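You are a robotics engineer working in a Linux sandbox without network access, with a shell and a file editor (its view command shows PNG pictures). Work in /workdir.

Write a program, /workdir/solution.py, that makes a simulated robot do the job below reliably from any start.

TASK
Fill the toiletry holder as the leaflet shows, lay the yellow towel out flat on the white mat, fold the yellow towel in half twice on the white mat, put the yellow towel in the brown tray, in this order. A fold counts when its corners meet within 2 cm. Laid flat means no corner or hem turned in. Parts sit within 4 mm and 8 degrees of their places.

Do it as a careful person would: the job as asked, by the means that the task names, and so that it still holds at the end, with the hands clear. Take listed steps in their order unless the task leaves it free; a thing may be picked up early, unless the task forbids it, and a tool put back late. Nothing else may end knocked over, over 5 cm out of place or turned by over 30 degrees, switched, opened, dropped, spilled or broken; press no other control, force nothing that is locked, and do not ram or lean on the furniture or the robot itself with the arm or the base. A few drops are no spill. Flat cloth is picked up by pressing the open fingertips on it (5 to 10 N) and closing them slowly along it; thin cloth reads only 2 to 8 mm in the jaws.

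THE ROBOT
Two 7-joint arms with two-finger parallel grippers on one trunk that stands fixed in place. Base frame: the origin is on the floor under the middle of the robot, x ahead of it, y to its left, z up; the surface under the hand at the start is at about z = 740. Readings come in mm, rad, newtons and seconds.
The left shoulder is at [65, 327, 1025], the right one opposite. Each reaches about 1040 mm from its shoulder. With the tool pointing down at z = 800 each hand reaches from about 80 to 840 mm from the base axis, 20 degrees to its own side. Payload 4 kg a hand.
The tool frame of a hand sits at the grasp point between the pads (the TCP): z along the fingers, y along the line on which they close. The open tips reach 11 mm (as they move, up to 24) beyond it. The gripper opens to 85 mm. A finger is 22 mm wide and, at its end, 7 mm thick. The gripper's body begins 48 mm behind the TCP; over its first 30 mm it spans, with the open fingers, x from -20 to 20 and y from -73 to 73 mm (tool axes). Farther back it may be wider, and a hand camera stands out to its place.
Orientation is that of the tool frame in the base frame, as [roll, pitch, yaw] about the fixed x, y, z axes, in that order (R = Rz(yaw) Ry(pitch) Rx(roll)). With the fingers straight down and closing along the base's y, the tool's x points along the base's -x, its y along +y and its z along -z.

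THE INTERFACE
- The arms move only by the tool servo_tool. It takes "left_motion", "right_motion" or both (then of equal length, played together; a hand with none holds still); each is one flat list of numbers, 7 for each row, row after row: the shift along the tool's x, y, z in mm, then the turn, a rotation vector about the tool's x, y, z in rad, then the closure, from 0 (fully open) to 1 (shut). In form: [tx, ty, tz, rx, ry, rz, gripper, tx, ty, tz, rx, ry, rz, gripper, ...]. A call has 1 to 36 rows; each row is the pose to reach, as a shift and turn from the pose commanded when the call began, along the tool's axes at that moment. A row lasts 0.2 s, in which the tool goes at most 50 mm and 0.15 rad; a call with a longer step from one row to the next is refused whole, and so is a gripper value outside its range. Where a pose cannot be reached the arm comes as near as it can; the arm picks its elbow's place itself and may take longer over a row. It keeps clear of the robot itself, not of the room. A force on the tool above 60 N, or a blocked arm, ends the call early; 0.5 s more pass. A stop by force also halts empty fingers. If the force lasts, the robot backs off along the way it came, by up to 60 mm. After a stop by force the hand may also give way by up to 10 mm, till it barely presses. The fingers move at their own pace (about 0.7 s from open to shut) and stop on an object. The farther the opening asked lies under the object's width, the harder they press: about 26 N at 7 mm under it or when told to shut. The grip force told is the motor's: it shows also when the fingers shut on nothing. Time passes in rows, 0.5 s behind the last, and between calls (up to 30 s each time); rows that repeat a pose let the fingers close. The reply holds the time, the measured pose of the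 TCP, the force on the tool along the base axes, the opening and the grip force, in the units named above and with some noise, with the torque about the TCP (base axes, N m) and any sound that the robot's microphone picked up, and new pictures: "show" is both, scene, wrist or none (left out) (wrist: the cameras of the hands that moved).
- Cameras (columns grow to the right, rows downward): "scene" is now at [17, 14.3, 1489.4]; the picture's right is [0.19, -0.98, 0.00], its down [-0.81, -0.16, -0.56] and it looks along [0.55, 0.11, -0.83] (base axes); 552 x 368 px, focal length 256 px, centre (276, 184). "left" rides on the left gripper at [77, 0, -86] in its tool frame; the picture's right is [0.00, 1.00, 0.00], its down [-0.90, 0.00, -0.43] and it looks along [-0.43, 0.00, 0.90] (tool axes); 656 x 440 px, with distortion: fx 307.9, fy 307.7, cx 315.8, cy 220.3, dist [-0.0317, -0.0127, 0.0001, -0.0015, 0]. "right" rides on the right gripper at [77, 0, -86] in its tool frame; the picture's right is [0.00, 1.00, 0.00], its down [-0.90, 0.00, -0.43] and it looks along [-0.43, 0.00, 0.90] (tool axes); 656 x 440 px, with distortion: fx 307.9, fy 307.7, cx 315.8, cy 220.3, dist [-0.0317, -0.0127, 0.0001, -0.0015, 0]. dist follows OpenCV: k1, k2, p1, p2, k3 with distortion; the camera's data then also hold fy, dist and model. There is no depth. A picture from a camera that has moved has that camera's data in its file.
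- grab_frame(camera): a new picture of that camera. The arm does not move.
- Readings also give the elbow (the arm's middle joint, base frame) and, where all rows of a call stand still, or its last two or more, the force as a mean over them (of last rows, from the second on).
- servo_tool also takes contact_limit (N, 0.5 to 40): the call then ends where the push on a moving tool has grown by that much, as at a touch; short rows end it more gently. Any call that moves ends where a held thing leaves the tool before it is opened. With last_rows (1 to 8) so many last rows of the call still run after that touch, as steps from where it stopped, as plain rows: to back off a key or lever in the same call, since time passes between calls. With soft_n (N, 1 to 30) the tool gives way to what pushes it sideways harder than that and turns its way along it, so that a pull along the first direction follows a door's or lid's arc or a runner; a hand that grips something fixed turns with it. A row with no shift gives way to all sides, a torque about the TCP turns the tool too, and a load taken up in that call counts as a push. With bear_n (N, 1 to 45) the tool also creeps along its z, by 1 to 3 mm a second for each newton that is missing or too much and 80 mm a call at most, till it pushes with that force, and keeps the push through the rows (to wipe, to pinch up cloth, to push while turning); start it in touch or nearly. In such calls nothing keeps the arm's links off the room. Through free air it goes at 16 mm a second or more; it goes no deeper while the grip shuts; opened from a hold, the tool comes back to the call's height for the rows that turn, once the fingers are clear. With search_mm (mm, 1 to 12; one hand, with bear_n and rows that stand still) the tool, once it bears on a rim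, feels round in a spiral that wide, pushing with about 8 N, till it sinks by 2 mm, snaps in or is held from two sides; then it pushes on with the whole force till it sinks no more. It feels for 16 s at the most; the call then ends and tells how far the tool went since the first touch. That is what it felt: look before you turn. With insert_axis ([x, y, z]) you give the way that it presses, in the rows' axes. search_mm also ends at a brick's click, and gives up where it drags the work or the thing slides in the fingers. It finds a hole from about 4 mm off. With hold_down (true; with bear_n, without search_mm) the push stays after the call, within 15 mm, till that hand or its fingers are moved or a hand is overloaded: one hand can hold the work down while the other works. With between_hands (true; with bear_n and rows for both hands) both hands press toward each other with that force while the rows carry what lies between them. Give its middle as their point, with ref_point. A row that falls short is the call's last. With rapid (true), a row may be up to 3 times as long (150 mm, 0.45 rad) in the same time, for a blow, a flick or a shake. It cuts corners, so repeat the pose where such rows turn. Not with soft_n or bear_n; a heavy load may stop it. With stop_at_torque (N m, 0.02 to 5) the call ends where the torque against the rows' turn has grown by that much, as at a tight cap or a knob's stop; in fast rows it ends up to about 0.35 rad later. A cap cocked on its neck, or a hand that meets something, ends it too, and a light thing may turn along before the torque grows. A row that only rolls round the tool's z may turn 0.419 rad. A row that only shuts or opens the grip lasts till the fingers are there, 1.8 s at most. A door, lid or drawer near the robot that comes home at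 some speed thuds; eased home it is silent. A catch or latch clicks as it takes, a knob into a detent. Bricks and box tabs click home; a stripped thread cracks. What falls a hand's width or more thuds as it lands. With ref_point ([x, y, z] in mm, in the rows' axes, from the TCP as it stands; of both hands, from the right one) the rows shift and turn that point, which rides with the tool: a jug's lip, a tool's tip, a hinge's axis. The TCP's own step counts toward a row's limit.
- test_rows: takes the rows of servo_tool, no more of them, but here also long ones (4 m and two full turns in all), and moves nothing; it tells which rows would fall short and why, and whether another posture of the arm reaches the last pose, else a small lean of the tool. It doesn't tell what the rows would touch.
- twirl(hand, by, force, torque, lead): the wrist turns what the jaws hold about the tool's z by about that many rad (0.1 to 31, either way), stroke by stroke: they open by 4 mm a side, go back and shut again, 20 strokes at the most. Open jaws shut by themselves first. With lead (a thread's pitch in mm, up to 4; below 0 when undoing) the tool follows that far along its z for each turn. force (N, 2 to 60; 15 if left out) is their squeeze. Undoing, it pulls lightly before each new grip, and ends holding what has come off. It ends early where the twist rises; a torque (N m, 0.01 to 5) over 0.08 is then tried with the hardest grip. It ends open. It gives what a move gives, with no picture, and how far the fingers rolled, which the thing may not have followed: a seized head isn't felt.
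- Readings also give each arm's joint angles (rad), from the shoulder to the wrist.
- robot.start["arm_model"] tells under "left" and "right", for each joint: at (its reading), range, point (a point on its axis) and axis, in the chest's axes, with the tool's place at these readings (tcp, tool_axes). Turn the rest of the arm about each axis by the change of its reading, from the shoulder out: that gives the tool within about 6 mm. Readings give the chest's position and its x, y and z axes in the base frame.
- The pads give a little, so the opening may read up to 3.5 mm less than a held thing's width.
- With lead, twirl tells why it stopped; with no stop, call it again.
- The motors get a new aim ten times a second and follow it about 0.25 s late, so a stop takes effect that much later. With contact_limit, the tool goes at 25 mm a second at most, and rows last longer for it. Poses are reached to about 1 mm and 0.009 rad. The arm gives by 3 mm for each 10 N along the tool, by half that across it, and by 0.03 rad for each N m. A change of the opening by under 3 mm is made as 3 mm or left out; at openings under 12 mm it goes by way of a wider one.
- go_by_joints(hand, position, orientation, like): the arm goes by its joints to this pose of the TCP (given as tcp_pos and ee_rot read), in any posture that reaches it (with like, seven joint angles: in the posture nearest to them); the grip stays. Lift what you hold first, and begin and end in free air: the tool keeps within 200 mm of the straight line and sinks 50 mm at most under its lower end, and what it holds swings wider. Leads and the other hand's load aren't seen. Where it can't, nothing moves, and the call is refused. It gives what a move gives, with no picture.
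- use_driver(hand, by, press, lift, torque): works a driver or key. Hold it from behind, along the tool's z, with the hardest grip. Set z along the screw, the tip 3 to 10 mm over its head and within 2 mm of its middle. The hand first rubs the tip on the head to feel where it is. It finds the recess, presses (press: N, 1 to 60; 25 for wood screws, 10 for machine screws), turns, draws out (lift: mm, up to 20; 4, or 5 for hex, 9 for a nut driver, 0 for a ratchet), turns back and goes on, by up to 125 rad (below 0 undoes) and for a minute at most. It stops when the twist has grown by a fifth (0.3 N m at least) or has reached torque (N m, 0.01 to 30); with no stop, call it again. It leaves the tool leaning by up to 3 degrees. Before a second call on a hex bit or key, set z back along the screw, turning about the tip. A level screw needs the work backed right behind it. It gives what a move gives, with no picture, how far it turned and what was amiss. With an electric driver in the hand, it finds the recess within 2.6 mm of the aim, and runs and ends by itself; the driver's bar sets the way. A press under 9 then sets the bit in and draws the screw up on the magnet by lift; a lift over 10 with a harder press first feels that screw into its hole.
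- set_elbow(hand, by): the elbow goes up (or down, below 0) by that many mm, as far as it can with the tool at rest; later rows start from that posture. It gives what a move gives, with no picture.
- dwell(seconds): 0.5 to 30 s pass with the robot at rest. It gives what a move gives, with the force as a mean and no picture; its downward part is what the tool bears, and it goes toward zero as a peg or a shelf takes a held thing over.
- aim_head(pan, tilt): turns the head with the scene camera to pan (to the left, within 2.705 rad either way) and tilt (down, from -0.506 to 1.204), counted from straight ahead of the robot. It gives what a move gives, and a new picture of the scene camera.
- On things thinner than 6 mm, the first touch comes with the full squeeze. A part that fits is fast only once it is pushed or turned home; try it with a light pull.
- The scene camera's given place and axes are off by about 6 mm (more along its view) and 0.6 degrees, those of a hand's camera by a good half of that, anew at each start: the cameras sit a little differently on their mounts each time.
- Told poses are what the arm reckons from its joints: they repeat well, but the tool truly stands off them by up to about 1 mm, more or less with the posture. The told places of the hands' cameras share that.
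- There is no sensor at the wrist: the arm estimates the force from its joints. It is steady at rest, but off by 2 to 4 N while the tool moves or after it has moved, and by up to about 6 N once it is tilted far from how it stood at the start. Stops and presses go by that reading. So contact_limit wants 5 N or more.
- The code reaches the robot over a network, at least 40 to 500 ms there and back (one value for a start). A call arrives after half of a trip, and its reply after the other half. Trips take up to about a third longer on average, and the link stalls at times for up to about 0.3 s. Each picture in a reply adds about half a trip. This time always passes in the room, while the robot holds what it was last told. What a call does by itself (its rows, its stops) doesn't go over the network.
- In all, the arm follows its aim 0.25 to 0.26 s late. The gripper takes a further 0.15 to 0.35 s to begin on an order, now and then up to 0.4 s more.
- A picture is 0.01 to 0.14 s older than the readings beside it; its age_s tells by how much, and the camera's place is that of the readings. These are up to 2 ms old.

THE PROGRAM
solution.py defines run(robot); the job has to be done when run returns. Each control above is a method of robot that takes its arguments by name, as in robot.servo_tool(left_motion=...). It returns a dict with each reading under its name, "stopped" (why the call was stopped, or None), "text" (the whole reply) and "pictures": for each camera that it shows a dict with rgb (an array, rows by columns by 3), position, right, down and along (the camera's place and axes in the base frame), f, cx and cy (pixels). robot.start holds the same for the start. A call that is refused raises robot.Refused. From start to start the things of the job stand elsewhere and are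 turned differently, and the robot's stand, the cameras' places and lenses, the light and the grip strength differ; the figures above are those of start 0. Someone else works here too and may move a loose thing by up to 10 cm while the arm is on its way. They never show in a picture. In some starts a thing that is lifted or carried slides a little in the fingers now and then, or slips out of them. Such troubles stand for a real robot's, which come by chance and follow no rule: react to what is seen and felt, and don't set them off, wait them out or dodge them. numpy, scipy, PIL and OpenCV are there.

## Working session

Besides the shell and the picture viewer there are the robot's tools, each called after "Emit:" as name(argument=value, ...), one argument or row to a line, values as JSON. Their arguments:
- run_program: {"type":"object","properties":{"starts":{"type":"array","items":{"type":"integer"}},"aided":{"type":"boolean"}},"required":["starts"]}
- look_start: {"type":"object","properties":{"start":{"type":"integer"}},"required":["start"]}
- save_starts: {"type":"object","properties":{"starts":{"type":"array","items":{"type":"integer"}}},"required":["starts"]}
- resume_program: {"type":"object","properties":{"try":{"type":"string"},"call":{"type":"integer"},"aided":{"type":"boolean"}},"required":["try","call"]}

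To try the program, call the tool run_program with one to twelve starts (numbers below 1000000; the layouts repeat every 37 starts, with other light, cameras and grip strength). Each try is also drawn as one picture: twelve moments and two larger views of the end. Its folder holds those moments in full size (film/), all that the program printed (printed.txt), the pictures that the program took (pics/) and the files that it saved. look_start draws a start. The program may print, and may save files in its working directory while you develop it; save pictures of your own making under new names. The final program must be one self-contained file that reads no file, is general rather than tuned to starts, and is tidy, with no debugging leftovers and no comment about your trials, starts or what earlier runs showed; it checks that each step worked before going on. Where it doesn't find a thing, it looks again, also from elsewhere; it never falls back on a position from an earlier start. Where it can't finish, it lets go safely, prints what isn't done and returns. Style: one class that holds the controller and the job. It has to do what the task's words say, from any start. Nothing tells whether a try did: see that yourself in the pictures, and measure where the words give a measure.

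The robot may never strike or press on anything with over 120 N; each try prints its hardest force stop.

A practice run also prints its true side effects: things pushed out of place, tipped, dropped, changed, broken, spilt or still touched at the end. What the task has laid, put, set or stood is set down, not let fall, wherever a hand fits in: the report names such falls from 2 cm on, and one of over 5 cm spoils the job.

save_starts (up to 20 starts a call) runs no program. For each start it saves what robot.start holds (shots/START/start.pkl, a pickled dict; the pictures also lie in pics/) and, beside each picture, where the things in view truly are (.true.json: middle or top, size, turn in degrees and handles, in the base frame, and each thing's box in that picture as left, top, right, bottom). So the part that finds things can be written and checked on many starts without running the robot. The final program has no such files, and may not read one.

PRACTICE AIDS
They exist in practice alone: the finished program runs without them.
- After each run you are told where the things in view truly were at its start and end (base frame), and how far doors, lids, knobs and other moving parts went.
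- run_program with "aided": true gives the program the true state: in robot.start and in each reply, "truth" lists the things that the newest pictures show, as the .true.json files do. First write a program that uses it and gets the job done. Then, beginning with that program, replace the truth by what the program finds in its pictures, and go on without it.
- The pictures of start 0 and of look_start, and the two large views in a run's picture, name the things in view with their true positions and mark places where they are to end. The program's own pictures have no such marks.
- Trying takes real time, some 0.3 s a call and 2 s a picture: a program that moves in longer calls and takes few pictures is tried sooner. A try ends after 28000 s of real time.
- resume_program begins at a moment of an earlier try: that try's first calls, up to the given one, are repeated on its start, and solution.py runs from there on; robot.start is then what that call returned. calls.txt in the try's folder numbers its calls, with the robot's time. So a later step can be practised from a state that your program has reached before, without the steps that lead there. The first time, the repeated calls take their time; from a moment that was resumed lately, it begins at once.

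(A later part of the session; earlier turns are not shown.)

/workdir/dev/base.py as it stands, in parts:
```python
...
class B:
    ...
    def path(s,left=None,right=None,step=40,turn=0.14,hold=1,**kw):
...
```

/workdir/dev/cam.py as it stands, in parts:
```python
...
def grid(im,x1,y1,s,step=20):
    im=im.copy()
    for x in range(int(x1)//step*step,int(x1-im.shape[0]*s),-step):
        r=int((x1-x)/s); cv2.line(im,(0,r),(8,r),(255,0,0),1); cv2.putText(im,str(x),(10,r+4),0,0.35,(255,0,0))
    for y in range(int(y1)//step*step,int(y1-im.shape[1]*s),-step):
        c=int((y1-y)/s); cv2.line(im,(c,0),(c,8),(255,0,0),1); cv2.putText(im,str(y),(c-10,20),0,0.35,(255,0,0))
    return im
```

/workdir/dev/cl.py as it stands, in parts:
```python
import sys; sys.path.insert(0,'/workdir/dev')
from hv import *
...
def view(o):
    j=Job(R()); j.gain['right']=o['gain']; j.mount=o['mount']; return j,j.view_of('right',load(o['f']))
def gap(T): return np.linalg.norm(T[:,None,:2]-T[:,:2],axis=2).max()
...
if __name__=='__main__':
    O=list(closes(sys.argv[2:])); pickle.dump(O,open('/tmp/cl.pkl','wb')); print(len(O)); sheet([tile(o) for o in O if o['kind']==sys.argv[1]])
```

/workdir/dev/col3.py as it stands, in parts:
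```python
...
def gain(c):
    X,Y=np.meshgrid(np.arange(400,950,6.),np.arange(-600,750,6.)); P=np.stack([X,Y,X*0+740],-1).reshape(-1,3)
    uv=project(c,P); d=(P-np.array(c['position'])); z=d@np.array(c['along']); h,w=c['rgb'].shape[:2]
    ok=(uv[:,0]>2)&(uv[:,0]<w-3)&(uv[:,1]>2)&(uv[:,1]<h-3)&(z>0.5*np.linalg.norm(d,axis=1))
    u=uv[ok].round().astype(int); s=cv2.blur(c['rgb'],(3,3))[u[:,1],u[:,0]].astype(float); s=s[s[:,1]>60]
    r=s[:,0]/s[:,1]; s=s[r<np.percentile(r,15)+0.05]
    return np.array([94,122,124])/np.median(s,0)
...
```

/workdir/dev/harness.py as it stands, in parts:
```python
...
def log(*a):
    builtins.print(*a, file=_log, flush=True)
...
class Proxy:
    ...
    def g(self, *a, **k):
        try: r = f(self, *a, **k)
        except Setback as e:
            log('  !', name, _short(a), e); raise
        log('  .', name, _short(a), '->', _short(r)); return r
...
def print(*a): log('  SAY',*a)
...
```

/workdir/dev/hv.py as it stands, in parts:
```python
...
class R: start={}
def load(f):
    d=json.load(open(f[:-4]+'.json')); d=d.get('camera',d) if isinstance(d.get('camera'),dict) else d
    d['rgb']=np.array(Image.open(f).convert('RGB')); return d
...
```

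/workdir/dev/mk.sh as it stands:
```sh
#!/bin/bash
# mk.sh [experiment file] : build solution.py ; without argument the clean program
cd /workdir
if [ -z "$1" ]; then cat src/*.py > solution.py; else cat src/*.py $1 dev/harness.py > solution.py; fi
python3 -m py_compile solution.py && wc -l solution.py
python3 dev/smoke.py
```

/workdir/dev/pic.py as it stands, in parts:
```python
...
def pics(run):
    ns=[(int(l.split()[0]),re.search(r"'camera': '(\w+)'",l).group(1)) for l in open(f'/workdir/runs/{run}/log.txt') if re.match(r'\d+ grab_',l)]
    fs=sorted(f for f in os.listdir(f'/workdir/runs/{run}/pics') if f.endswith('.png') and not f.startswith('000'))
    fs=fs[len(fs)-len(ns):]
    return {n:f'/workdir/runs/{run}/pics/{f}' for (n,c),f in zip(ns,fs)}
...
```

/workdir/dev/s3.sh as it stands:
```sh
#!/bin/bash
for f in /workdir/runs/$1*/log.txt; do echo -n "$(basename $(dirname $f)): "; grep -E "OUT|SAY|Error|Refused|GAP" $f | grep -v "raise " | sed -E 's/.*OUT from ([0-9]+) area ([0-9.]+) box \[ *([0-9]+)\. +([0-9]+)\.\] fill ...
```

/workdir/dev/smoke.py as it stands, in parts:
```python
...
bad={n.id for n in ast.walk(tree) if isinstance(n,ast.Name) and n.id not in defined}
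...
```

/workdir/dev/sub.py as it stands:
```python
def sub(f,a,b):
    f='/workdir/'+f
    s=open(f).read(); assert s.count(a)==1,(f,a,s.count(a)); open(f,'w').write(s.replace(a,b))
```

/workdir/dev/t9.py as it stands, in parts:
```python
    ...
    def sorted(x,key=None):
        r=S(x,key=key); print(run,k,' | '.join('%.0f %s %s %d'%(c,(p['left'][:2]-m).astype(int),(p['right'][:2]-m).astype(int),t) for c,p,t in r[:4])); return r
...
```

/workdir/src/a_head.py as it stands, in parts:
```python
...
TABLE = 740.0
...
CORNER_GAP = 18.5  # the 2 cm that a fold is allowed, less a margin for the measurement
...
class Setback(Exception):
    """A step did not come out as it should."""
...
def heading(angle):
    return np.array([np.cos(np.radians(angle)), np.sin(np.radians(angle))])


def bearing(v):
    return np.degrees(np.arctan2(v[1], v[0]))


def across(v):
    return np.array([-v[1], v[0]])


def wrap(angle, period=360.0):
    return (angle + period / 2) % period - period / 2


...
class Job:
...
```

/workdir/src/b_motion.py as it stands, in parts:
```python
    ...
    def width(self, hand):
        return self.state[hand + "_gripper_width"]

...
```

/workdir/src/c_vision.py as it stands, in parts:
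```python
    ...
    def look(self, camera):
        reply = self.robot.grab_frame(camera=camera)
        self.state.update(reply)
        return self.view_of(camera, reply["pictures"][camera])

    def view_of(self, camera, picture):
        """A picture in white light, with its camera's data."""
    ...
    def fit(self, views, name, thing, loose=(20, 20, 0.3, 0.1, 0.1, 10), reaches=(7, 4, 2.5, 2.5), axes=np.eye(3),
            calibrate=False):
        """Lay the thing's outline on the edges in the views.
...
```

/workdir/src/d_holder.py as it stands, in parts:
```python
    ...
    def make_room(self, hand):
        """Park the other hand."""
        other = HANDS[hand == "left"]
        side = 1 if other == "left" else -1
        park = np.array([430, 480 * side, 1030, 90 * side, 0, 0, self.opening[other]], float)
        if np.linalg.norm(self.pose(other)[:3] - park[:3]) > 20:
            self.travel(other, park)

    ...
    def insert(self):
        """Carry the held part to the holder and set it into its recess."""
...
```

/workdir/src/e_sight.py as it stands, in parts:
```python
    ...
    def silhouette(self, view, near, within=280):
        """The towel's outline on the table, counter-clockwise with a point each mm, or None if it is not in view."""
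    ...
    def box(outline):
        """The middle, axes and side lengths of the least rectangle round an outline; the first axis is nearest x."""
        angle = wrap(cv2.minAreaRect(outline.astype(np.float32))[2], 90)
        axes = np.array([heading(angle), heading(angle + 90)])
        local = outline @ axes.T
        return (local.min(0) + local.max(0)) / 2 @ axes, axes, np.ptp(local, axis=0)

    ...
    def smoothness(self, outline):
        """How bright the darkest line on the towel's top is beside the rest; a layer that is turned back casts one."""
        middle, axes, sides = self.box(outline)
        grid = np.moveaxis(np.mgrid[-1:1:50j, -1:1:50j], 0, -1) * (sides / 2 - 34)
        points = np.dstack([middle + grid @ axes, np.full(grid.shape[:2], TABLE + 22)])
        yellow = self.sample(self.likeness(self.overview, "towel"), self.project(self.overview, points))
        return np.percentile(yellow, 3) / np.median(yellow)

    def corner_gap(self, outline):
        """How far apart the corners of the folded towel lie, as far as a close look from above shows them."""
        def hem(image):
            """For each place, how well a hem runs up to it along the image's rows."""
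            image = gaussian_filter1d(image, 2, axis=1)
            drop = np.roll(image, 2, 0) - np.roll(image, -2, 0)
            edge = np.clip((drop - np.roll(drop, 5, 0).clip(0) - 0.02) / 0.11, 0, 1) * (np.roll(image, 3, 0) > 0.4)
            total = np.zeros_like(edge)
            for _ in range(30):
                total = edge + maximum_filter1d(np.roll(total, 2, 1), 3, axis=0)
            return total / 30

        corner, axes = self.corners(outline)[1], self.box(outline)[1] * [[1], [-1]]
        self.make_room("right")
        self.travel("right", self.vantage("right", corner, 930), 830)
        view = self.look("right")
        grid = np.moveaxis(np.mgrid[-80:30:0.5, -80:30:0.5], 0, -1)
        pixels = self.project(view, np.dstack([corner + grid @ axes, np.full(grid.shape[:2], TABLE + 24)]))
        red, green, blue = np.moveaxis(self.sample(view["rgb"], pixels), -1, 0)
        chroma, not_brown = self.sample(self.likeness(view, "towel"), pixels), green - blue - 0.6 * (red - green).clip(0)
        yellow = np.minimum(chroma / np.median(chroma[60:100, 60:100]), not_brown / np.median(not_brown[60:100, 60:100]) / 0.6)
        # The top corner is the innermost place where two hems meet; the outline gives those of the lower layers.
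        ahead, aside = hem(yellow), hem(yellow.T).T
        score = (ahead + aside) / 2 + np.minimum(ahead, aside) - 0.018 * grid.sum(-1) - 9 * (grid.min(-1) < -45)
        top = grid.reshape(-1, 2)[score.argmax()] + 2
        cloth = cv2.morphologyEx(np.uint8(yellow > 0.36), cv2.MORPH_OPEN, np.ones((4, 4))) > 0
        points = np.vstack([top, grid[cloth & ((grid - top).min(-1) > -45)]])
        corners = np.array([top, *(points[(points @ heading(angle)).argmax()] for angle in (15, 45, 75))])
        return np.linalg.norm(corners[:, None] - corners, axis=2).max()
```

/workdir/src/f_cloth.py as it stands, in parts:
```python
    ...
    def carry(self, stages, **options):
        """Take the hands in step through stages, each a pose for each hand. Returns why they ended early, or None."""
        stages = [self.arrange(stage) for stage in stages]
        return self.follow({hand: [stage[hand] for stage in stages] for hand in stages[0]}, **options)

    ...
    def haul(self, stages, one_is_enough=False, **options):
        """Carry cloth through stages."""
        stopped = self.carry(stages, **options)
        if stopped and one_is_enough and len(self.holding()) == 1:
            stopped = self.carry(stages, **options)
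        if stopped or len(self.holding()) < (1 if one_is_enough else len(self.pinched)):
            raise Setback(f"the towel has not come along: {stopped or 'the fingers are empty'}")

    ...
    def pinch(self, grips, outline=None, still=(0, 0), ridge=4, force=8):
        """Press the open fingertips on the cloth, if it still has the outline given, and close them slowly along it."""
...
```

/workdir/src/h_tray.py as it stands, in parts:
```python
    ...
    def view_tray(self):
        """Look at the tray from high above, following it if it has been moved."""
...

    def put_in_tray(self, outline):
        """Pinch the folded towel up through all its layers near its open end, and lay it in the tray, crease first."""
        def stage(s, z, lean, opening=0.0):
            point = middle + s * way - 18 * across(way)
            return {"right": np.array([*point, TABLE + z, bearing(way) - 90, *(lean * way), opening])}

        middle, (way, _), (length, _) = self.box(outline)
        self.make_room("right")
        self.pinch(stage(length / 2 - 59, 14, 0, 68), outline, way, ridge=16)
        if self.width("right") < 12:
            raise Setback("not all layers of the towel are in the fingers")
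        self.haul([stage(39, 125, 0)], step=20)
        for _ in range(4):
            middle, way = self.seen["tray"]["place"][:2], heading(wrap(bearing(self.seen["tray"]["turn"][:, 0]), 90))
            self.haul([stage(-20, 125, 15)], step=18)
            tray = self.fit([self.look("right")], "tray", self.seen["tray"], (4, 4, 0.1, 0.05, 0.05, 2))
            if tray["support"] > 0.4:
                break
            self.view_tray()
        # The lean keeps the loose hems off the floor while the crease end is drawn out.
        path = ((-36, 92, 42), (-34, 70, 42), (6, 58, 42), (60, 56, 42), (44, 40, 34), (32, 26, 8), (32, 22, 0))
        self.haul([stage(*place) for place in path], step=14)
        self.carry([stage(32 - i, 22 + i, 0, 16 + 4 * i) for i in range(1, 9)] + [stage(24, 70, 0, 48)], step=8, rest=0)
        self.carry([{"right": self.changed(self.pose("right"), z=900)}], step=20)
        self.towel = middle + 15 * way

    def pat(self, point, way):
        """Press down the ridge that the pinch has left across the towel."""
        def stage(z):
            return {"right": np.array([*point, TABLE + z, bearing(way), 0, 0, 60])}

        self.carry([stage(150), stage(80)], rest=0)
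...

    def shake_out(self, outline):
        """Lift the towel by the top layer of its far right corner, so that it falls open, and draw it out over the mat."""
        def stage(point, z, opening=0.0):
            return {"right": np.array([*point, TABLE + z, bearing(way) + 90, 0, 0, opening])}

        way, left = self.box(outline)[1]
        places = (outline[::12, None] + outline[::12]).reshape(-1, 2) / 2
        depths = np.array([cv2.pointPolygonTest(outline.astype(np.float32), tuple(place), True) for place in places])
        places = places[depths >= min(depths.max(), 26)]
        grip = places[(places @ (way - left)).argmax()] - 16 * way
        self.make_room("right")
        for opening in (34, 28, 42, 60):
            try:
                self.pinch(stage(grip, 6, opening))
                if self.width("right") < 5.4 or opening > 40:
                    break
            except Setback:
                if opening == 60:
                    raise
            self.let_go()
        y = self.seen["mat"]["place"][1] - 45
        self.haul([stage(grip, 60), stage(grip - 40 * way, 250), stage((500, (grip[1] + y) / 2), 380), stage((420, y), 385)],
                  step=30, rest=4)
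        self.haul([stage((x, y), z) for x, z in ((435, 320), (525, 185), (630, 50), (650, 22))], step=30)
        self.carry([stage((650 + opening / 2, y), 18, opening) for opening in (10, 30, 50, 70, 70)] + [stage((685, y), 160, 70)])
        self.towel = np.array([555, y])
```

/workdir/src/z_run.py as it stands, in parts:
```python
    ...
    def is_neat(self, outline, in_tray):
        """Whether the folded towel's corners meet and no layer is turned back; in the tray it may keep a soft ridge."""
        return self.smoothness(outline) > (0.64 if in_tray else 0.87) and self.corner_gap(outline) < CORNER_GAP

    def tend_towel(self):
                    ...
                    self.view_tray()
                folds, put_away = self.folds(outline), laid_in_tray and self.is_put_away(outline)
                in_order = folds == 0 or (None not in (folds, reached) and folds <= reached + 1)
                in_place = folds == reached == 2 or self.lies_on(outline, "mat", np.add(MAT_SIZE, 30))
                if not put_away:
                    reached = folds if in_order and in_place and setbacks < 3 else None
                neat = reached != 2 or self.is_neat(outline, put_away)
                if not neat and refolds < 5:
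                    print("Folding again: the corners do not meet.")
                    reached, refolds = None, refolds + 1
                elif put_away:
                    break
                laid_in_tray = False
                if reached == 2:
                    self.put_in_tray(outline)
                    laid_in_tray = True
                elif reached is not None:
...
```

View /tmp/a.png

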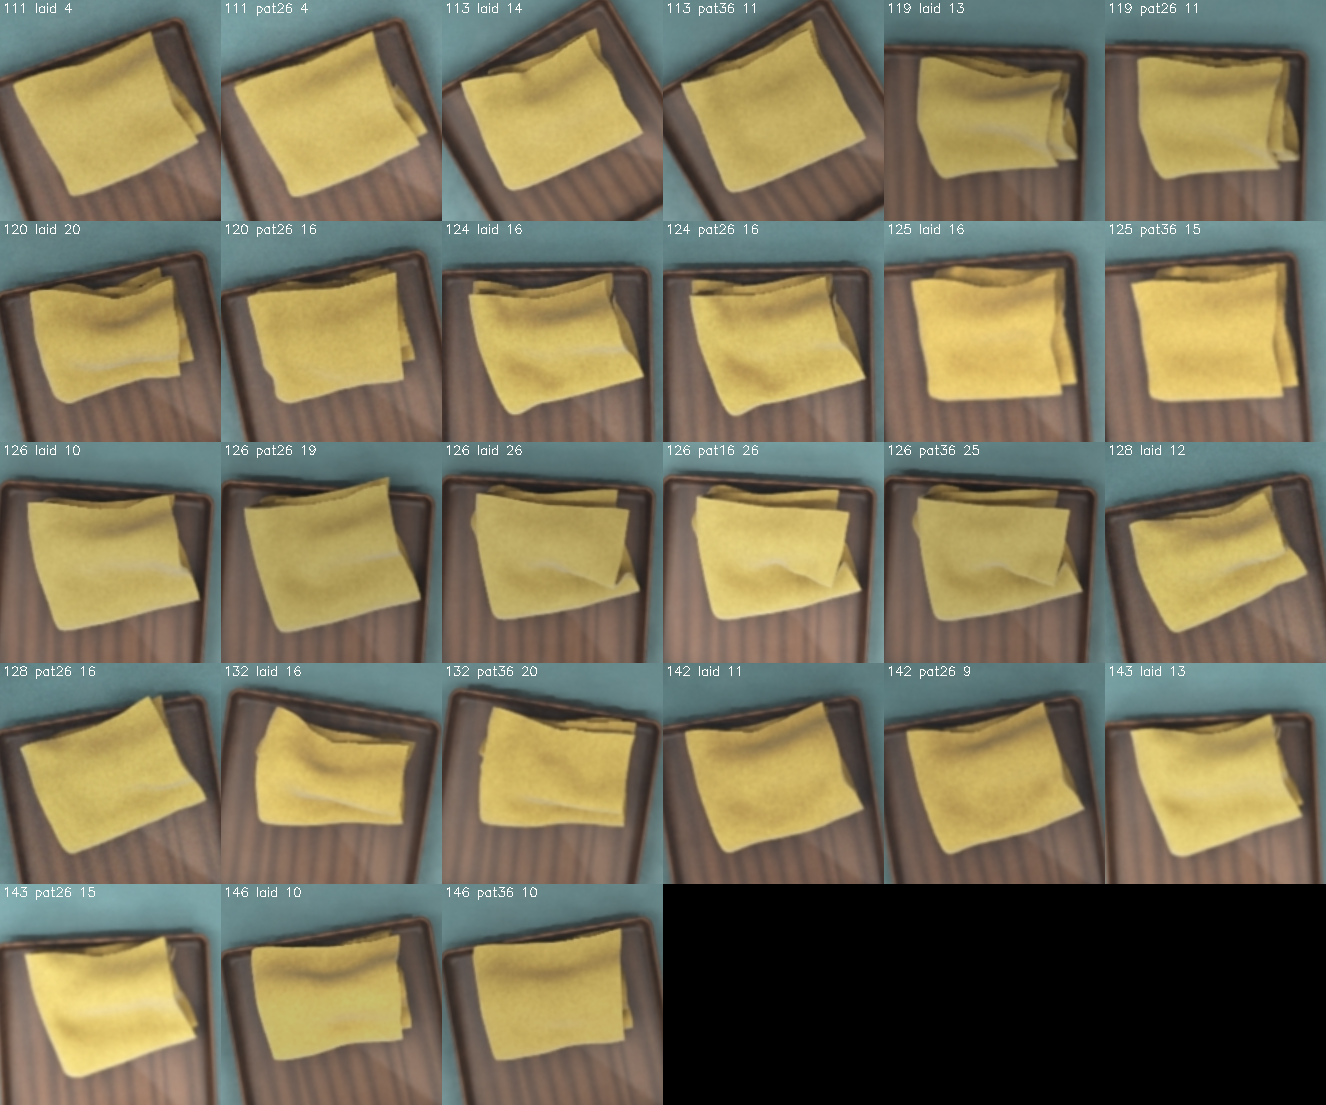

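```bash
cd /workdir; python3 - <<'E'
import re,glob
for f in sorted(glob.glob('runs/09[45]*/log.txt')):
    prev=None; W=[]; o=None
    for l in open(f):
        m=re.match(r"(\d+) servo( \{.*?\})? +r n(\d+) p(\[.*?\]).* w([\d.]+) g([\d.]+)",l)
        if m:
            if 'contact_limit\': 7' in l: W.append([round(float(m[5])),0,0])
            elif W and float(m[6])>5: W[-1][1]=float(m[5]); W[-1][2]=W[-1][2] or round(eval(m[4])[2]-764)
        if 'OUT from' in l:
            a=float(l.split('area')[1].split()[0])
            if prev and W and W[0][0]<40: print(f[5:17],prev,W,a)
            prev=a; W=[]
E
cat > /tmp/ed.py <<'E'
import sys; sys.path.insert(0,'dev')
from sub import sub
sub('src/e_sight.py','''        score = (ahead + aside) / 2 + np.minimum(ahead, aside) - 0.018 * grid.sum(-1) - 9 * (grid.min(-1) < -45)''','''        score = ahead + aside - MIX * abs(ahead - aside) - LAM * grid.sum(-1).clip(-CAP) - 9 * (grid.min(-1) < -45)''')
E
cp src/e_sight.py /tmp/e_sight.py; python3 /tmp/ed.py; dev/mk.sh; cp /tmp/e_sight.py src/e_sight.py; head -12 dev/hv.py; cat > dev/g5.py <<'E'
import sys; sys.path.insert(0,'/workdir/dev')
from cl import *
from multiprocessing import Pool
O=pickle.load(open('/tmp/cl.pkl','rb')); O=[o for o in O if o['kind'][:3]=='mat' or o['run'][:3]<'090']
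for f in sorted(glob.glob('/workdir/runs/09[45]*/log.txt')):
    run=f.split('/')[-2]; L=open(f).read().split('\n'); P=pics(run); j=Job(R()); j.mount={k:np.array(v) for k,v in eval([l for l in L if l.startswith('mount')][0][6:]).items()}
    j.view_of('right',load(P[min(n for n in P if 'right' in P[n])]))
    for l in L:
        if re.match(r'\d+ ',l): n=int(l.split()[0])
        if 'TOWEL' in l: T=np.array(eval(l[l.index('['):l.rindex(']')+1]))
        if 'GAP seen' in l: O.append(dict(run=run,n=n,kind='new' if T[0,1]<-150 else 'mat',c=T[:,:2].mean(0),way=np.array([1,0]),T=T,f=P[n],gain=j.gain['right'],mount=j.mount))
K=[(.5,.018,99),(.5,.018,30),(.5,.014,99),(.5,.022,26),(.8,.018,30),(.5,.012,40)]
def one(o):
    j,v=view(o); P=pics(o['run']); n=max(k for k in P if k<o['n'] and 'scene' not in P[k]); cam='left' if 'left' in P[n] else 'right'
    if cam=='left': j.view_of(cam,load(P[min(k for k in P if 'left' in P[k])]))
    j.overview=j.view_of(cam,load(P[n])); out=j.silhouette(j.overview,o['c']-70*o['way']+70*across(o['way']))
    j.make_room=j.travel=lambda *a:None; j.look=lambda c:v; r=[]
    for k in K: Job.corner_gap.__globals__.update(MIX=k[0],LAM=k[1],CAP=k[2]); r.append(j.corner_gap(out))
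    return (o['kind'][:3],gap(o['T']),*r)
R_=Pool(6).map(one,O)
for kind in ('mat','tra','new'):
    X=np.array([r[1:] for r in R_ if r[0]==kind]); good=X[:,0]<=20; bad=(X[:,0]>20)&(X[:,0]<60)
    print(kind,good.sum(),bad.sum(),[(int((X[good,i+1]>18.5).sum()),int((X[bad,i+1]<=18.5).sum())) for i in range(len(K))])
    for x in X:
        if np.ptp(x[1:])>4: print('   ',x.round())
E
time OMP_NUM_THREADS=1 python3 dev/g5.py
```

```text
094_start120 0.17 [[34, 4.5, 30]] 0.32
094_start120 0.32 [[34, 3.2, 10]] 0.38
094_start121 0.21 [[34, 4.3, 26]] 0.43
094_start122 0.22 [[35, 8.4, 23], [28, 7.7, 19], [42, 12.0, 20]] 0.2
094_start122 0.2 [[34, 10.1, 22], [28, 6.5, 19], [42, 12.7, 17]] 0.3
094_start122 0.3 [[34, 8.9, 18], [28, 4.1, 15]] 0.29
094_start122 0.29 [[34, 0.0, 10], [27, 0.0, 10], [42, 0.0, 10], [60, 7.9, 11]] 0.39
094_start123 0.26 [[34, 4.0, 14]] 0.43
094_start124 0.25 [[34, 4.5, 15], [28, 7.6, 15], [42, 7.6, 16]] 0.38
094_start125 0.2 [[34, 11.6, 26], [29, 4.0, 22]] 0.49
094_start126 0.26 [[35, 4.0, 14]] 0.53
094_start126 0.68 [[34, 2.2, 3]] 0.26
094_start126 0.26 [[34, 4.7, 8]] 0.19
094_start127 0.17 [[34, 7.7, 29], [28, 12.1, 24], [42, 12.1, 24]] 0.29
094_start127 0.29 [[33, 8.8, 18], [28, 7.9, 18], [42, 9.7, 17]] 0.32
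094_start127 0.32 [[34, 8.4, 15], [28, 6.4, 12], [42, 7.9, 10]] 0.38
094_start128 0.25 [[34, 4.4, 15]] 0.44
094_start128 0.2 [[35, 9.2, 26], [28, 4.8, 24], [42, 13.7, 22]] 0.24
094_start128 0.24 [[34, 8.9, 18], [28, 3.3, 12]] 0.52
094_start129 0.19 [[34, 9.9, 26], [28, 8.3, 25], [39, 14.1, 24]] 0.25
094_start129 0.25 [[35, 3.8, 18]] 0.39
094_start130 0.18 [[34, 7.6, 28], [28, 4.1, 26]] 0.47
094_start130 0.18 [[34, 7.6, 28], [27, 5.1, 26], [42, 12.4, 23]] 0.24
094_start131 0.19 [[34, 5.4, 27], [28, 4.4, 26]] 0.39
094_start131 0.2 [[35, 4.8, 27]] 0.35
095_start111 0.24 [[34, 4.5, 18]] 0.39
095_start113 0.23 [[34, 4.3, 19]] 0.38
095_start119 0.22 [[34, 6.5, 22], [28, 6.5, 22], [42, 12.4, 21]] 0.22
095_start120 0.2 [[34, 13.6, 26], [28, 4.5, 23]] 0.38
095_start125 0.24 [[34, 8.0, 22], [28, 8.8, 21], [42, 10.8, 20]] 0.22
095_start132 0.2 [[35, 4.4, 22]] 0.49
095_start146 0.21 [[35, 8.0, 24], [28, 4.8, 22], [42, 8.3, 21]] 0.33
1504 solution.py
UNDEFINED {'LAM', 'CAP', 'MIX'}
smoke ok: servo_tool
# hv.py run n... : offline holder tracking on a run's pictures
import sys,re,json,pickle,glob; sys.path.insert(0,'/workdir/dev')
import numpy as np, cv2
from PIL import Image
from pic import pics
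G={}; exec(''.join(open(f).read() for f in sorted(glob.glob('/workdir/src/*.py'))),G); globals().update({k:v for k,v in G.items() if not k.startswith('__')})
class R: start={}
def load(f):
    d=json.load(open(f[:-4]+'.json')); d=d.get('camera',d) if isinstance(d.get('camera'),dict) else d
    d['rgb']=np.array(Image.open(f).convert('RGB')); return d
def tracks(run):
    """yields job, view, n, old support for each holder tracking of a run"""
mat 85 33 [(8, 2), (8, 2), (8, 2), (8, 2), (8, 2), (8, 2)]
tra 31 36 [(0, 14), (0, 14), (0, 14), (0, 14), (0, 14), (0, 14)]
new 15 1 [(1, 0), (1, 0), (1, 0), (1, 0), (1, 0), (1, 0)]
real	1m5.871s
user	1m47.368s
sys	0m14.037s
```

```bash
cd /workdir; python3 /tmp/ed.py; sed -i 's/^O=pickle.load.*/O=pickle.load(open("\/tmp\/cl.pkl","rb")); O=[o for o in O if o["run"][:3]<"090" or o["kind"]=="mat"]/' dev/g5.py; nproc; OMP_NUM_THREADS=1 OPENBLAS_NUM_THREADS=1 python3 dev/g5.py; cp /tmp/e_sight.py src/e_sight.py
```

```text
2
mat 85 33 [(8, 2), (5, 3), (8, 2), (5, 3), (5, 3), (8, 3)]
    [16. 38. 17. 38. 17. 17. 39.]
    [21. 29. 22. 29. 21. 22. 21.]
tra 31 36 [(0, 14), (0, 14), (0, 14), (0, 14), (0, 14), (0, 14)]
new 15 1 [(1, 0), (1, 0), (1, 0), (1, 0), (1, 0), (1, 0)]
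```

```bash
cd /workdir; cat src/d_holder.py | sed -n 24,405p
```

```text
                if thing and thing["merit"] > known:
                    self.seen[name] = thing
            if all(name in self.seen for name in names):
                return
        raise Setback("not found: " + ", ".join(name for name in names if name not in self.seen))

    def inspect(self, name, stance):
        """Look at a thing from right above it, following it if it has been moved. Returns the view."""
        for _ in range(5):
            if name not in self.seen:
                self.search([name])
            place = self.seen[name]["place"]
            pose = stance(self.seen[name])
            self.travel("left", self.within_reach("left", self.changed(
                self.over("left", place, 1010, pose[3], pose[4:6]), opening=pose[6])))
            view = self.look("left")
            thing = self.find(view, name, place)
            if thing is None:
                del self.seen[name]
                continue
            self.seen[name] = thing
            if np.linalg.norm(thing["place"][:2] - place[:2]) < 30:
                return view
        raise Setback(f"lost sight of the {name}")

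    def calibrate(self, hand, name):
        """Learn how a hand's camera sits, and just where a thing is, by rolling the hand above it."""
        for _ in range(3):
            if name not in self.seen:
                self.search([name])
            self.make_room(hand)
            place = self.seen.pop(name)["place"]
            views = []
            for roll in (-90, 0, 90):
                yaw = bearing(place - SHOULDER[hand]) + roll
                self.travel(hand, self.within_reach(hand, np.array([*place[:2], 880, yaw, 0, 0, FULL_OPENING])), 880)
                views.append(self.look(hand))
            sights = [sight for sight in (self.find(view, name, place) for view in views) if sight]
            if len(sights) > 1:
                self.seen[name] = thing = sights[-1]
                if np.ptp([sight["place"] for sight in sights], axis=0).max() < 25:
                    for reaches in ((20, 12, 6), (6, 3, 2.5)):
                        thing = self.fit(views, name, self.grounded(name, thing), (20, 20, 0.1, 1, 1, 10), reaches,
                                         calibrate=True)
                    if thing["support"] > 0.6:
                        self.seen[name] = thing
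                        return
                    self.mount[hand] = np.zeros(6)
        raise Setback(f"could not measure the {name}")

    def survey(self):
        for hand in ("right", "left"):
            self.take_posture(hand)
        self.search(["holder", "mat", *LEAFLET])
        self.calibrate("left", "holder")

    # ---------------------------------------------------------------- filling the holder

    def track_holder(self, view, share=0.68):
        """Update the places of the holder and its parts. Tells whether this share of its outline lies as expected."""
        holder = self.fit([view], "holder", self.seen["holder"], (3, 3, 0.1, 0.05, 0.05, 2), (5, 3, 2.5))
        if holder["support"] >= max(share, 0.4):
            self.seen["holder"] = holder
            self.seen.update({name: self.seat(name) for name in self.filled})
        return holder["support"] >= share

    def view_holder(self):
        """Look at the holder from high above, following it if it has been moved. Returns the view."""
        for share in (0.68, 0.55, 0.5, 0.45):
            place, lengthwise = self.seen["holder"]["place"], self.seen["holder"]["turn"][:, 0]
            self.travel("left", self.within_reach("left", self.over("left", place, 1080, 90)))
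            view = self.look("left")
            if self.track_holder(view, share):
                return view
            for name in self.filled:
                self.seen.pop(name, None)
            holder = self.find(view, "holder", place, 220)
            if holder is None:
                self.search(["holder"])
                holder = self.seen["holder"]
            else:
                holder = self.fit([view], "holder", holder, (5, 5, 1, 1, 1, 3), (4, 2.5))
            if self.filled and holder["turn"][:, 0] @ lengthwise < 0:
                holder["turn"] = holder["turn"] @ turn(180 * UP)
            self.seen["holder"] = self.grounded("holder", holder)
            self.seen.update({name: self.seat(name) for name in self.filled})
        raise Setback("the holder does not stay in place")

    def seat(self, name, height=-RECESS_DEPTH, roll=0):
        """A part's place and turn when its foot is this high above the rim of its recess."""
        holder = self.seen["holder"]
        middle = HOLDER_SIZE[2] / 2 + height + self.shapes[name][-1][:, 2].max()
        return {"place": holder["place"] + holder["turn"] @ [*LEAFLET[name], middle], "roll": roll,
                "turn": holder["turn"] @ turn(roll * UP)}

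    def is_seated(self, view, name):
        """Whether the view, or else a closer one, shows the part in its recess and reaching no farther."""
        def shown_by(view):
            part = self.fit([view], name, seat, (4, 4, 1, 2, 2, 4))
            if part["support"] < 0.35 or np.linalg.norm(part["place"] - seat["place"]) > 5:
                return False
            points, normals = self.outline(view, name, part["place"], part["turn"])
            beyond = self.project(view, part["place"] + points @ part["turn"].T) + 5 * normals
            return self.sample(self.mask(view, name), beyond[None]).mean() < 0.22

        seat = self.seat(name)
        if shown_by(view):
            return True
        self.travel("left", self.within_reach("left", self.over("left", seat["place"], 1020, 30)))
        return shown_by(self.look("left"))

    @staticmethod
    def stands(thing):
        return thing["turn"][2, 2] > 0.7

    def merit(self, pose, name):
        """How well the left hand can stand at a pose and rise from it; 0 is as good as need be."""
        reach = min(self.slack("left", self.changed(pose, lift * UP)) for lift in (0, 110))
        return min(reach, 0) * 20 + min(reach - 15, 0) * 0.1 + min(self.clearance(pose, [name]) - 6, 0)

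    def grips(self, name, thing):
        """Poses that take a part, the handiest first: by its top if it stands, from its top's side if it lies."""
        place, axis = thing["place"], thing["turn"][:, 2]
        opening = 42
        if not self.stands(thing):
            body = self.shapes[name][0] @ thing["turn"].T
            opening = np.ptp(body @ unit(np.cross(axis, UP))) + 24
            floor = max(place[2] - min(np.ptp(body[:, 2]) / 2, 25), TABLE)
            options = [(np.append(place[:2] + 4 * heading(top), floor + 4 + abs(lean) / 5 + abs(aside) / 3),
                        top + skew + side, -lean * heading(top + skew) + aside * heading(top + skew + 90))
                       for skew in (0, -22, 22) for aside in (0, -12, 12)
                       for lean in (40, 30, 50, 15, 0, -20, -35, -50) for side in (0, 180)
                       for top in bearing(axis) + np.array([0, 180] if name == "soap" else [0])]
        elif name == "soap":
            ends = [heading(bearing(thing["turn"][:, 0]) + end) for end in (0, 180)]
            options = [(place + [*(-10 * end), 8], bearing(end), lean * end)
                       for lean in (12, 20, 4, 28, -12, 36, -20, -28, -36) for end in ends]
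        else:
            outward = unit((place - SHOULDER["left"])[:2])
            options = [(place + 25 * UP, yaw, (0, 0)) for yaw in (90, 120, -90)] + [
                (place + 28 * UP, bearing(outward), lean * outward) for lean in (20, 26, 32, 38, 44)]
        return [self.pose_at("left", tips, frame([0, 0, 0, yaw, *lean]), opening) for tips, yaw, lean in options]

    def carried(self, held, goal):
        """The hand's pose that brings a held part to a goal."""
        change = goal["turn"] @ held["turn"].T
        grip = held["grip"]
        return self.pose_at("left", goal["place"] + change @ (grip[:3] - held["place"]), change @ frame(grip), grip[6])

    def resting_places(self, name, thing):
        """Ways to leave a part on a free spot of the mat: upright, or else lying with its top toward the arm."""
        others = [other["place"][:2] for key, other in self.seen.items() if key not in (name, "mat")]
        spots = [self.seen["mat"]["place"][:2] + [x, y] for x in (0, -60, 50) for y in (0, -80)]
        spot = max(spots, key=lambda spot: min(min(np.linalg.norm(spot - other) for other in others), 260))
        turns = [(turn(roll * UP), 0) for roll in range(0, 360, 20)]
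        if name == "soap" and not self.stands(thing):
            turns += [(upright @ turn((180, 0, 0)), 0) for upright, _ in turns]
        if not self.stands(thing):
            home = bearing(SHOULDER["left"][:2] - spot) - bearing(thing["turn"][:, 2])
            turns += [(turn((home + off) * UP) @ thing["turn"], 25 + abs(off) / 10) for off in range(-90, 91, 30)]
        return [{"turn": rest, "cost": cost,
                 "place": self.grounded(name, {"place": spot, "turn": rest})["place"] + MAT_SIZE[2] * UP}
                for rest, cost in turns]

    def destinations(self, name, thing):
        if not self.stands(thing):
            return self.resting_places(name, thing)
        return [self.seat(name, roll=roll) for roll in range(0, 360, 180 if name == "soap" else 20)]

    def best_goal(self, name, held, goals):
        """The goal to which the hand brings a held part best, and its merit."""
        def merit(goal):
            pose = self.changed(self.carried(held, goal), opening=held["width"] + 8)
            lean = np.linalg.norm(pose[4:6])
            backward = -pose[4:6] @ unit((pose[:3] - SHOULDER["left"])[:2])
            return (self.merit(pose, name) - goal.get("cost", 0) - abs(pose[3] - held["grip"][3]) / 200
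                    - max(backward - 25, 0) - 3 * max(lean - 65, 0))

        return max(((goal, merit(goal)) for goal in goals), key=lambda option: option[1])

    def best_grip(self, name, thing):
        best, goals = (None, -np.inf), self.destinations(name, thing)
        for rank, grip in enumerate(self.grips(name, thing)):
            merit = self.merit(grip, name) * 3 - 0.15 * min(rank, 50 + rank / 4)
            if merit > best[1]:
                merit += self.best_goal(name, dict(thing, grip=grip, width=grip[6] - 21), goals)[1]
                best = max(best, (grip, merit), key=lambda option: option[1])
        if best[1] < -150:
            raise Setback(f"the hand cannot get at the {name}")
        return best[0]

    def take(self, name):
        """Pick a part up and note how it sits in the hand."""
        above = self.inspect(name, lambda thing: self.best_grip(name, thing) if self.stands(thing)
                             else np.array([0, 0, 0, 90, 0, 0, FULL_OPENING]))
        thing = self.seen[name]
        grip = self.best_grip(name, thing)
        self.travel("left", self.changed(grip, 42 * UP), 860 if self.stands(thing) else 925)
        close = self.look("left")
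        check = self.fit([close], name, thing, (5, 5, 0.3, 0.1, 0.1, 5))
        if check["support"] < 0.3 or np.linalg.norm(check["place"] - thing["place"]) > 6:
            raise Setback(f"the {name} has moved")
        thing = self.fit([above, close], name, thing, (5, 5, 1, 0.1, 0.1, 5), (3, 2.5))
        grip = min(self.grips(name, thing), key=lambda pose: np.linalg.norm(pose - grip))
        self.move({"left": [self.changed(grip, 22 * UP)]}, step=5, rest=0, contact_limit=8)
        self.follow({"left": [grip]}, step=4, contact_limit=8)
        if self.pose("left")[2] > grip[2] + 6:
            raise Setback(f"something is in the way of the {name}")
        self.set_opening("left", 13)
        grip = self.pose("left")
        sideways = frame(grip)[:, 1]
        if not self.stands(thing):
            skew = wrap(bearing(sideways) - bearing(thing["turn"][:, 2]) - 90, 180)
        else:
            skew = wrap(bearing(sideways) - bearing(thing["turn"][:, 1]), 180) if name == "soap" else 0
        rest = turn(skew * UP) @ thing["turn"]
        pinched = self.shapes[name][-1 if self.stands(thing) else 0] @ rest.T
        if abs(self.width("left") - np.ptp(pinched[:, :2] @ unit(sideways[:2]))) > 6:
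            raise Setback(f"missed the {name}")
        self.held = {"name": name, "grip": grip, "width": self.width("left"), "turn": rest,
                     "place": thing["place"] + sideways * ((grip[:3] - thing["place"]) @ sideways)}
        view = self.look("left")
        points, normals = self.outline(view, name, self.held["place"], self.held["turn"])
        pixels = self.project(view, self.held["place"] + points @ self.held["turn"].T)
        offset, weight = self.edges(view, name, pixels, normals, 6)
        self.held["marks"] = ((pixels + offset[:, None] * normals)[weight > 0.5], normals[weight > 0.5])

    def holds_part(self):
        return self.held is not None and self.width("left") > self.held["width"] - 5

    def check_hold(self, view):
        """Make sure that the part still sits in the fingers as it did when they closed."""
        held, now = self.held, self.pose("left")
        if not self.holds_part():
            raise Setback(f"the {held['name']} has slipped out")
        change = frame(now) @ frame(held["grip"]).T
        self.seen[held["name"]] = {"place": now[:3] + change @ (held["place"] - held["grip"][:3]),
                                   "turn": change @ held["turn"]}
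        if len(held["marks"][0]) > 4:
            offset, weight = self.edges(view, held["name"], *held["marks"], 16)
            shifts = abs(offset[weight > 0.5])
            if len(shifts) > 4 and np.percentile(shifts, 60) > (2.5 if held["name"] == "soap" else 5.5):
                raise Setback(f"the {held['name']} has slid in the fingers")

    def insert(self):
        """Carry the held part to the holder and set it into its recess."""
        def pose(height):
            return self.carried(self.held, self.seat(name, height, roll))

        def is_in():
            return self.pose("left")[2] < pose(-RECESS_DEPTH / 2)[2]

        def in_line():
            view = self.look("left")
            self.check_hold(view)
            return self.track_holder(view, share)

        name = self.held["name"]
        for share in (0.68, 0.55, 0.4, 0.2):
            roll = self.best_goal(name, self.held, self.destinations(name, self.held))[0]["roll"]
            self.travel("left", pose(85))
            if in_line():
                self.move({"left": [pose(22)]}, step=25)
                if in_line():
                    break
            del self.seen[name]
            self.view_holder()
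        else:
            raise Setback("the holder does not stay in place")
        self.follow({"left": [pose(5)]}, step=4, rest=2, contact_limit=8)
        self.follow({"left": [pose(-RECESS_DEPTH - 12)]}, step=2.5, rest=0, contact_limit=7)
        down = (frame(self.pose("left")).T @ -self.seen["holder"]["turn"][:, 2]).tolist()
        for feel in ({}, {"search_mm": 6}):
            if self.holds_part() and not is_in():
                self.play({"left": [self.pose("left")] * 12}, bear_n=10, insert_axis=down, **feel)
        if not is_in():
            raise Setback(f"the {name} does not go in")
        if self.pose("left")[2] > pose(3 - RECESS_DEPTH)[2]:
            self.follow({"left": [self.changed(self.pose("left"), -14 * UP)]}, step=2.5, rest=0, contact_limit=8)
        self.release_part()

    def release_part(self):
        self.set_opening("left", min(self.held["width"] + (8 if self.held["name"] == "soap" else 12), FULL_OPENING))
        self.held = None
        self.move({"left": [self.changed(self.pose("left"), z=885)]}, step=25)

    def set_down(self):
        """Set the held part down on the mat, upright if the grip allows."""
        name, now = self.held["name"], self.pose("left")
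        self.move({"left": [self.within_reach("left", self.changed(now, z=max(now[2], 935)))]}, step=25)
        goal = self.best_goal(name, self.held, self.resting_places(name, self.held))[0]
        pose = self.carried(self.held, goal)
        self.travel("left", self.changed(pose, 30 * UP), 935)
        self.follow({"left": [self.changed(pose, -8 * UP)]}, step=2.5, rest=0, contact_limit=6)
        self.release_part()
        self.seen[name] = goal

    def free_left_hand(self):
        """After a setback: set down what is still held, and rise."""
        if self.holds_part():
            try:
                return self.set_down()
            except Setback:
                if self.holds_part():
                    raise
        self.held = None
        self.set_opening("left", min(max(self.width("left") + 8, 42), FULL_OPENING))
        now = self.pose("left")
        self.move({"left": [self.within_reach("left", self.changed(now, z=max(now[2], 925)))]}, step=25)

    def place_part(self, name):
        for _ in range(10):
            try:
                self.take(name)
                if not self.stands(self.held):
                    self.set_down()
                    continue
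                self.insert()
                self.seen[name] = self.seat(name)
                view = self.look("left")
                if not self.track_holder(view):
                    view = self.view_holder()
            except Setback as setback:
                print(f"Trying again: {setback}.")
                self.free_left_hand()
                view = self.view_holder()
            if self.is_seated(view, name):
                self.filled.append(name)
                self.seen[name] = self.seat(name)
                return
        raise Setback(f"the {name} could not be put into the holder")

    def room_on_mat(self):
        """How far to the left of the mat's middle the holder begins."""
        holder = self.seen["holder"]
        return (holder["place"] + self.shapes["holder"][0] @ holder["turn"].T - self.seen["mat"]["place"])[:, 1].min()

    def nudge_holder(self, distance):
        """Push the holder to the left with the two fingertips, one on each side of its middle."""
        holder = self.seen["holder"]
        touches = []
        for x in (28, -28):
            line = np.array([[x, y, 0] for y in range(-120, 0)])
            inside = (abs(line @ holder["turn"]) <= np.array(HOLDER_SIZE) / 2).all(1)
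            touches.append((holder["place"] + line[inside.argmax()])[:2])
        inward = across(unit(touches[0] - touches[1]))
        touch = np.array([*(np.mean(touches, 0) - 11 * inward), TABLE + 8, bearing(-inward), *(15 * inward),
                          min(np.linalg.norm(touches[0] - touches[1]), FULL_OPENING)])
        before, after = (self.changed(touch, [0, y, 0]) for y in (-16, distance))
        self.travel("left", self.changed(before, [*(-20 * inward), 70]))
        if self.track_holder(self.look("left"), 0.5):
            self.move({"left": [self.changed(before, 20 * UP), before]}, step=10, rest=0, contact_limit=10)
            self.move({"left": [after]}, step=5, contact_limit=25)
            self.seen["holder"] = dict(holder, place=holder["place"] + [0, distance, 0])
            self.move({"left": [self.changed(after, [*(-15 * inward), 0]), self.changed(after, [*(-30 * inward), 110])]})

    def clear_mat(self):
        """Shift the holder, by no more than a few centimetres, if it stands in the towel's way."""
        room = self.room_on_mat()
        goal = self.seen["holder"]["place"][1] + max(min(195 - room, 43), 125 - room)
        for _ in range(3):
            distance = goal - self.seen["holder"]["place"][1]
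            if distance > 12:
                try:
                    self.nudge_holder(distance)
                except Setback as setback:
                    print(f"Trying again: {setback}.")
                    self.free_left_hand()
                self.fill_holder()

    def fill_holder(self):
        """Set the missing parts in, in the leaflet's order, until one look shows them all seated."""
        for _ in range(4):
            for name in LEAFLET:
                if name not in self.filled:
                    self.place_part(name)
            self.make_room("left")
            view = self.view_holder()
            self.filled = [name for name in LEAFLET if self.is_seated(view, name)]
            if len(self.filled) == len(LEAFLET):
                return
        raise Setback("not all parts are in the holder")
```

```bash
cd /workdir; cat > /tmp/ed.py <<'E'
import sys; sys.path.insert(0,'dev')
from sub import sub
sub('src/e_sight.py','''        score = (ahead + aside) / 2 + np.minimum(ahead, aside) - 0.018 * grid.sum(-1) - 9 * (grid.min(-1) < -45)''','''        score = ahead + aside - abs(ahead - aside) / 2 - 0.018 * grid.sum(-1).clip(-30) - 9 * (grid.min(-1) < -45)''')
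s=open('src/h_tray.py').read()
a=s.index('    def put_in_tray('); b=s.index('    def shake_out(')
s=s[:a]+'''    def put_in_tray(self, outline):
        """Pinch the folded towel up through all its layers near its open end, and lay it in the tray, crease first."""
        def stage(s, z, lean, opening=0.0, aside=-11, roll=-90):
            point = middle + s * way + aside * across(way)
            return {"right": np.array([*point, TABLE + z, bearing(way) + roll, *(lean * way), opening])}

        middle, (way, _), (length, _) = self.box(outline)
        self.make_room("right")
        self.pinch(stage(length / 2 - 59, 14, 0, 68, -18), outline, way, ridge=16)
        if self.width("right") < 12:
            raise Setback("not all layers of the towel are in the fingers")
        self.haul([stage(39, 125, 0)], step=20)
        for _ in range(4):
            middle, way = self.seen["tray"]["place"][:2], heading(wrap(bearing(self.seen["tray"]["turn"][:, 0]), 90))
            self.haul([stage(-20, 125, 15)], step=18)
            tray = self.fit([self.look("right")], "tray", self.seen["tray"], (4, 4, 0.1, 0.05, 0.05, 2))
            if tray["support"] > 0.4:
                break
            self.view_tray()
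        # The lean keeps the loose hems off the floor while the crease end is drawn out.
        path = ((-48, 92, 42), (-46, 70, 42), (-6, 58, 42), (48, 56, 42), (32, 40, 34), (20, 26, 8), (20, 22, 0))
        self.haul([stage(*place) for place in path], step=14)
        self.carry([stage(20 - i, 22 + i, 0, 16 + 4 * i) for i in range(1, 9)] + [stage(12, 70, 0, 48), stage(12, 130, 0, 48)],
                   step=8, rest=0)
        self.towel = middle
        # A pat lowers the ridge that the pinch has left.
        self.carry([stage(14, z, 0, 60, 0, 0) for z in (130, 80)], rest=0)
        self.carry([stage(14, 24, 0, 60, 0, 0)], step=5, contact_limit=6)
        self.carry([stage(14, 160, 0, 60, 0, 0)], step=20)

'''+s[b:]
open('src/h_tray.py','w').write(s)
sub('src/h_tray.py','''        for opening in (34, 28, 42, 60):
            try:
                self.pinch(stage(grip, 6, opening))
                if self.width("right") < 5.4 or opening > 40:''','''        for opening, thickest in ((32, 5.4), (26, 6.8), (24, 9), (42, 42), (60, 60)):
            try:
                self.pinch(stage(grip, 6, opening))
                if self.width("right") < thickest:''')
sub('src/z_run.py','''        return self.smoothness(outline) > (0.64 if in_tray else 0.87) and self.corner_gap(outline) < CORNER_GAP
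''','''        if self.smoothness(outline) < (0.6 if in_tray else 0.87):
            print("The top of the folded towel is not smooth.")
            return False
        gap = self.corner_gap(outline)
        print(f"The corners lie {gap:.0f} mm apart {'in the tray' if in_tray else 'on the mat'}.")
        return gap < CORNER_GAP
''')
sub('src/z_run.py','Folding again: the corners do not meet.','Folding again.')
E
python3 /tmp/ed.py; dev/mk.sh; cp -r src bak/src_096
```

```text
1504 solution.py
smoke ok: servo_tool
```

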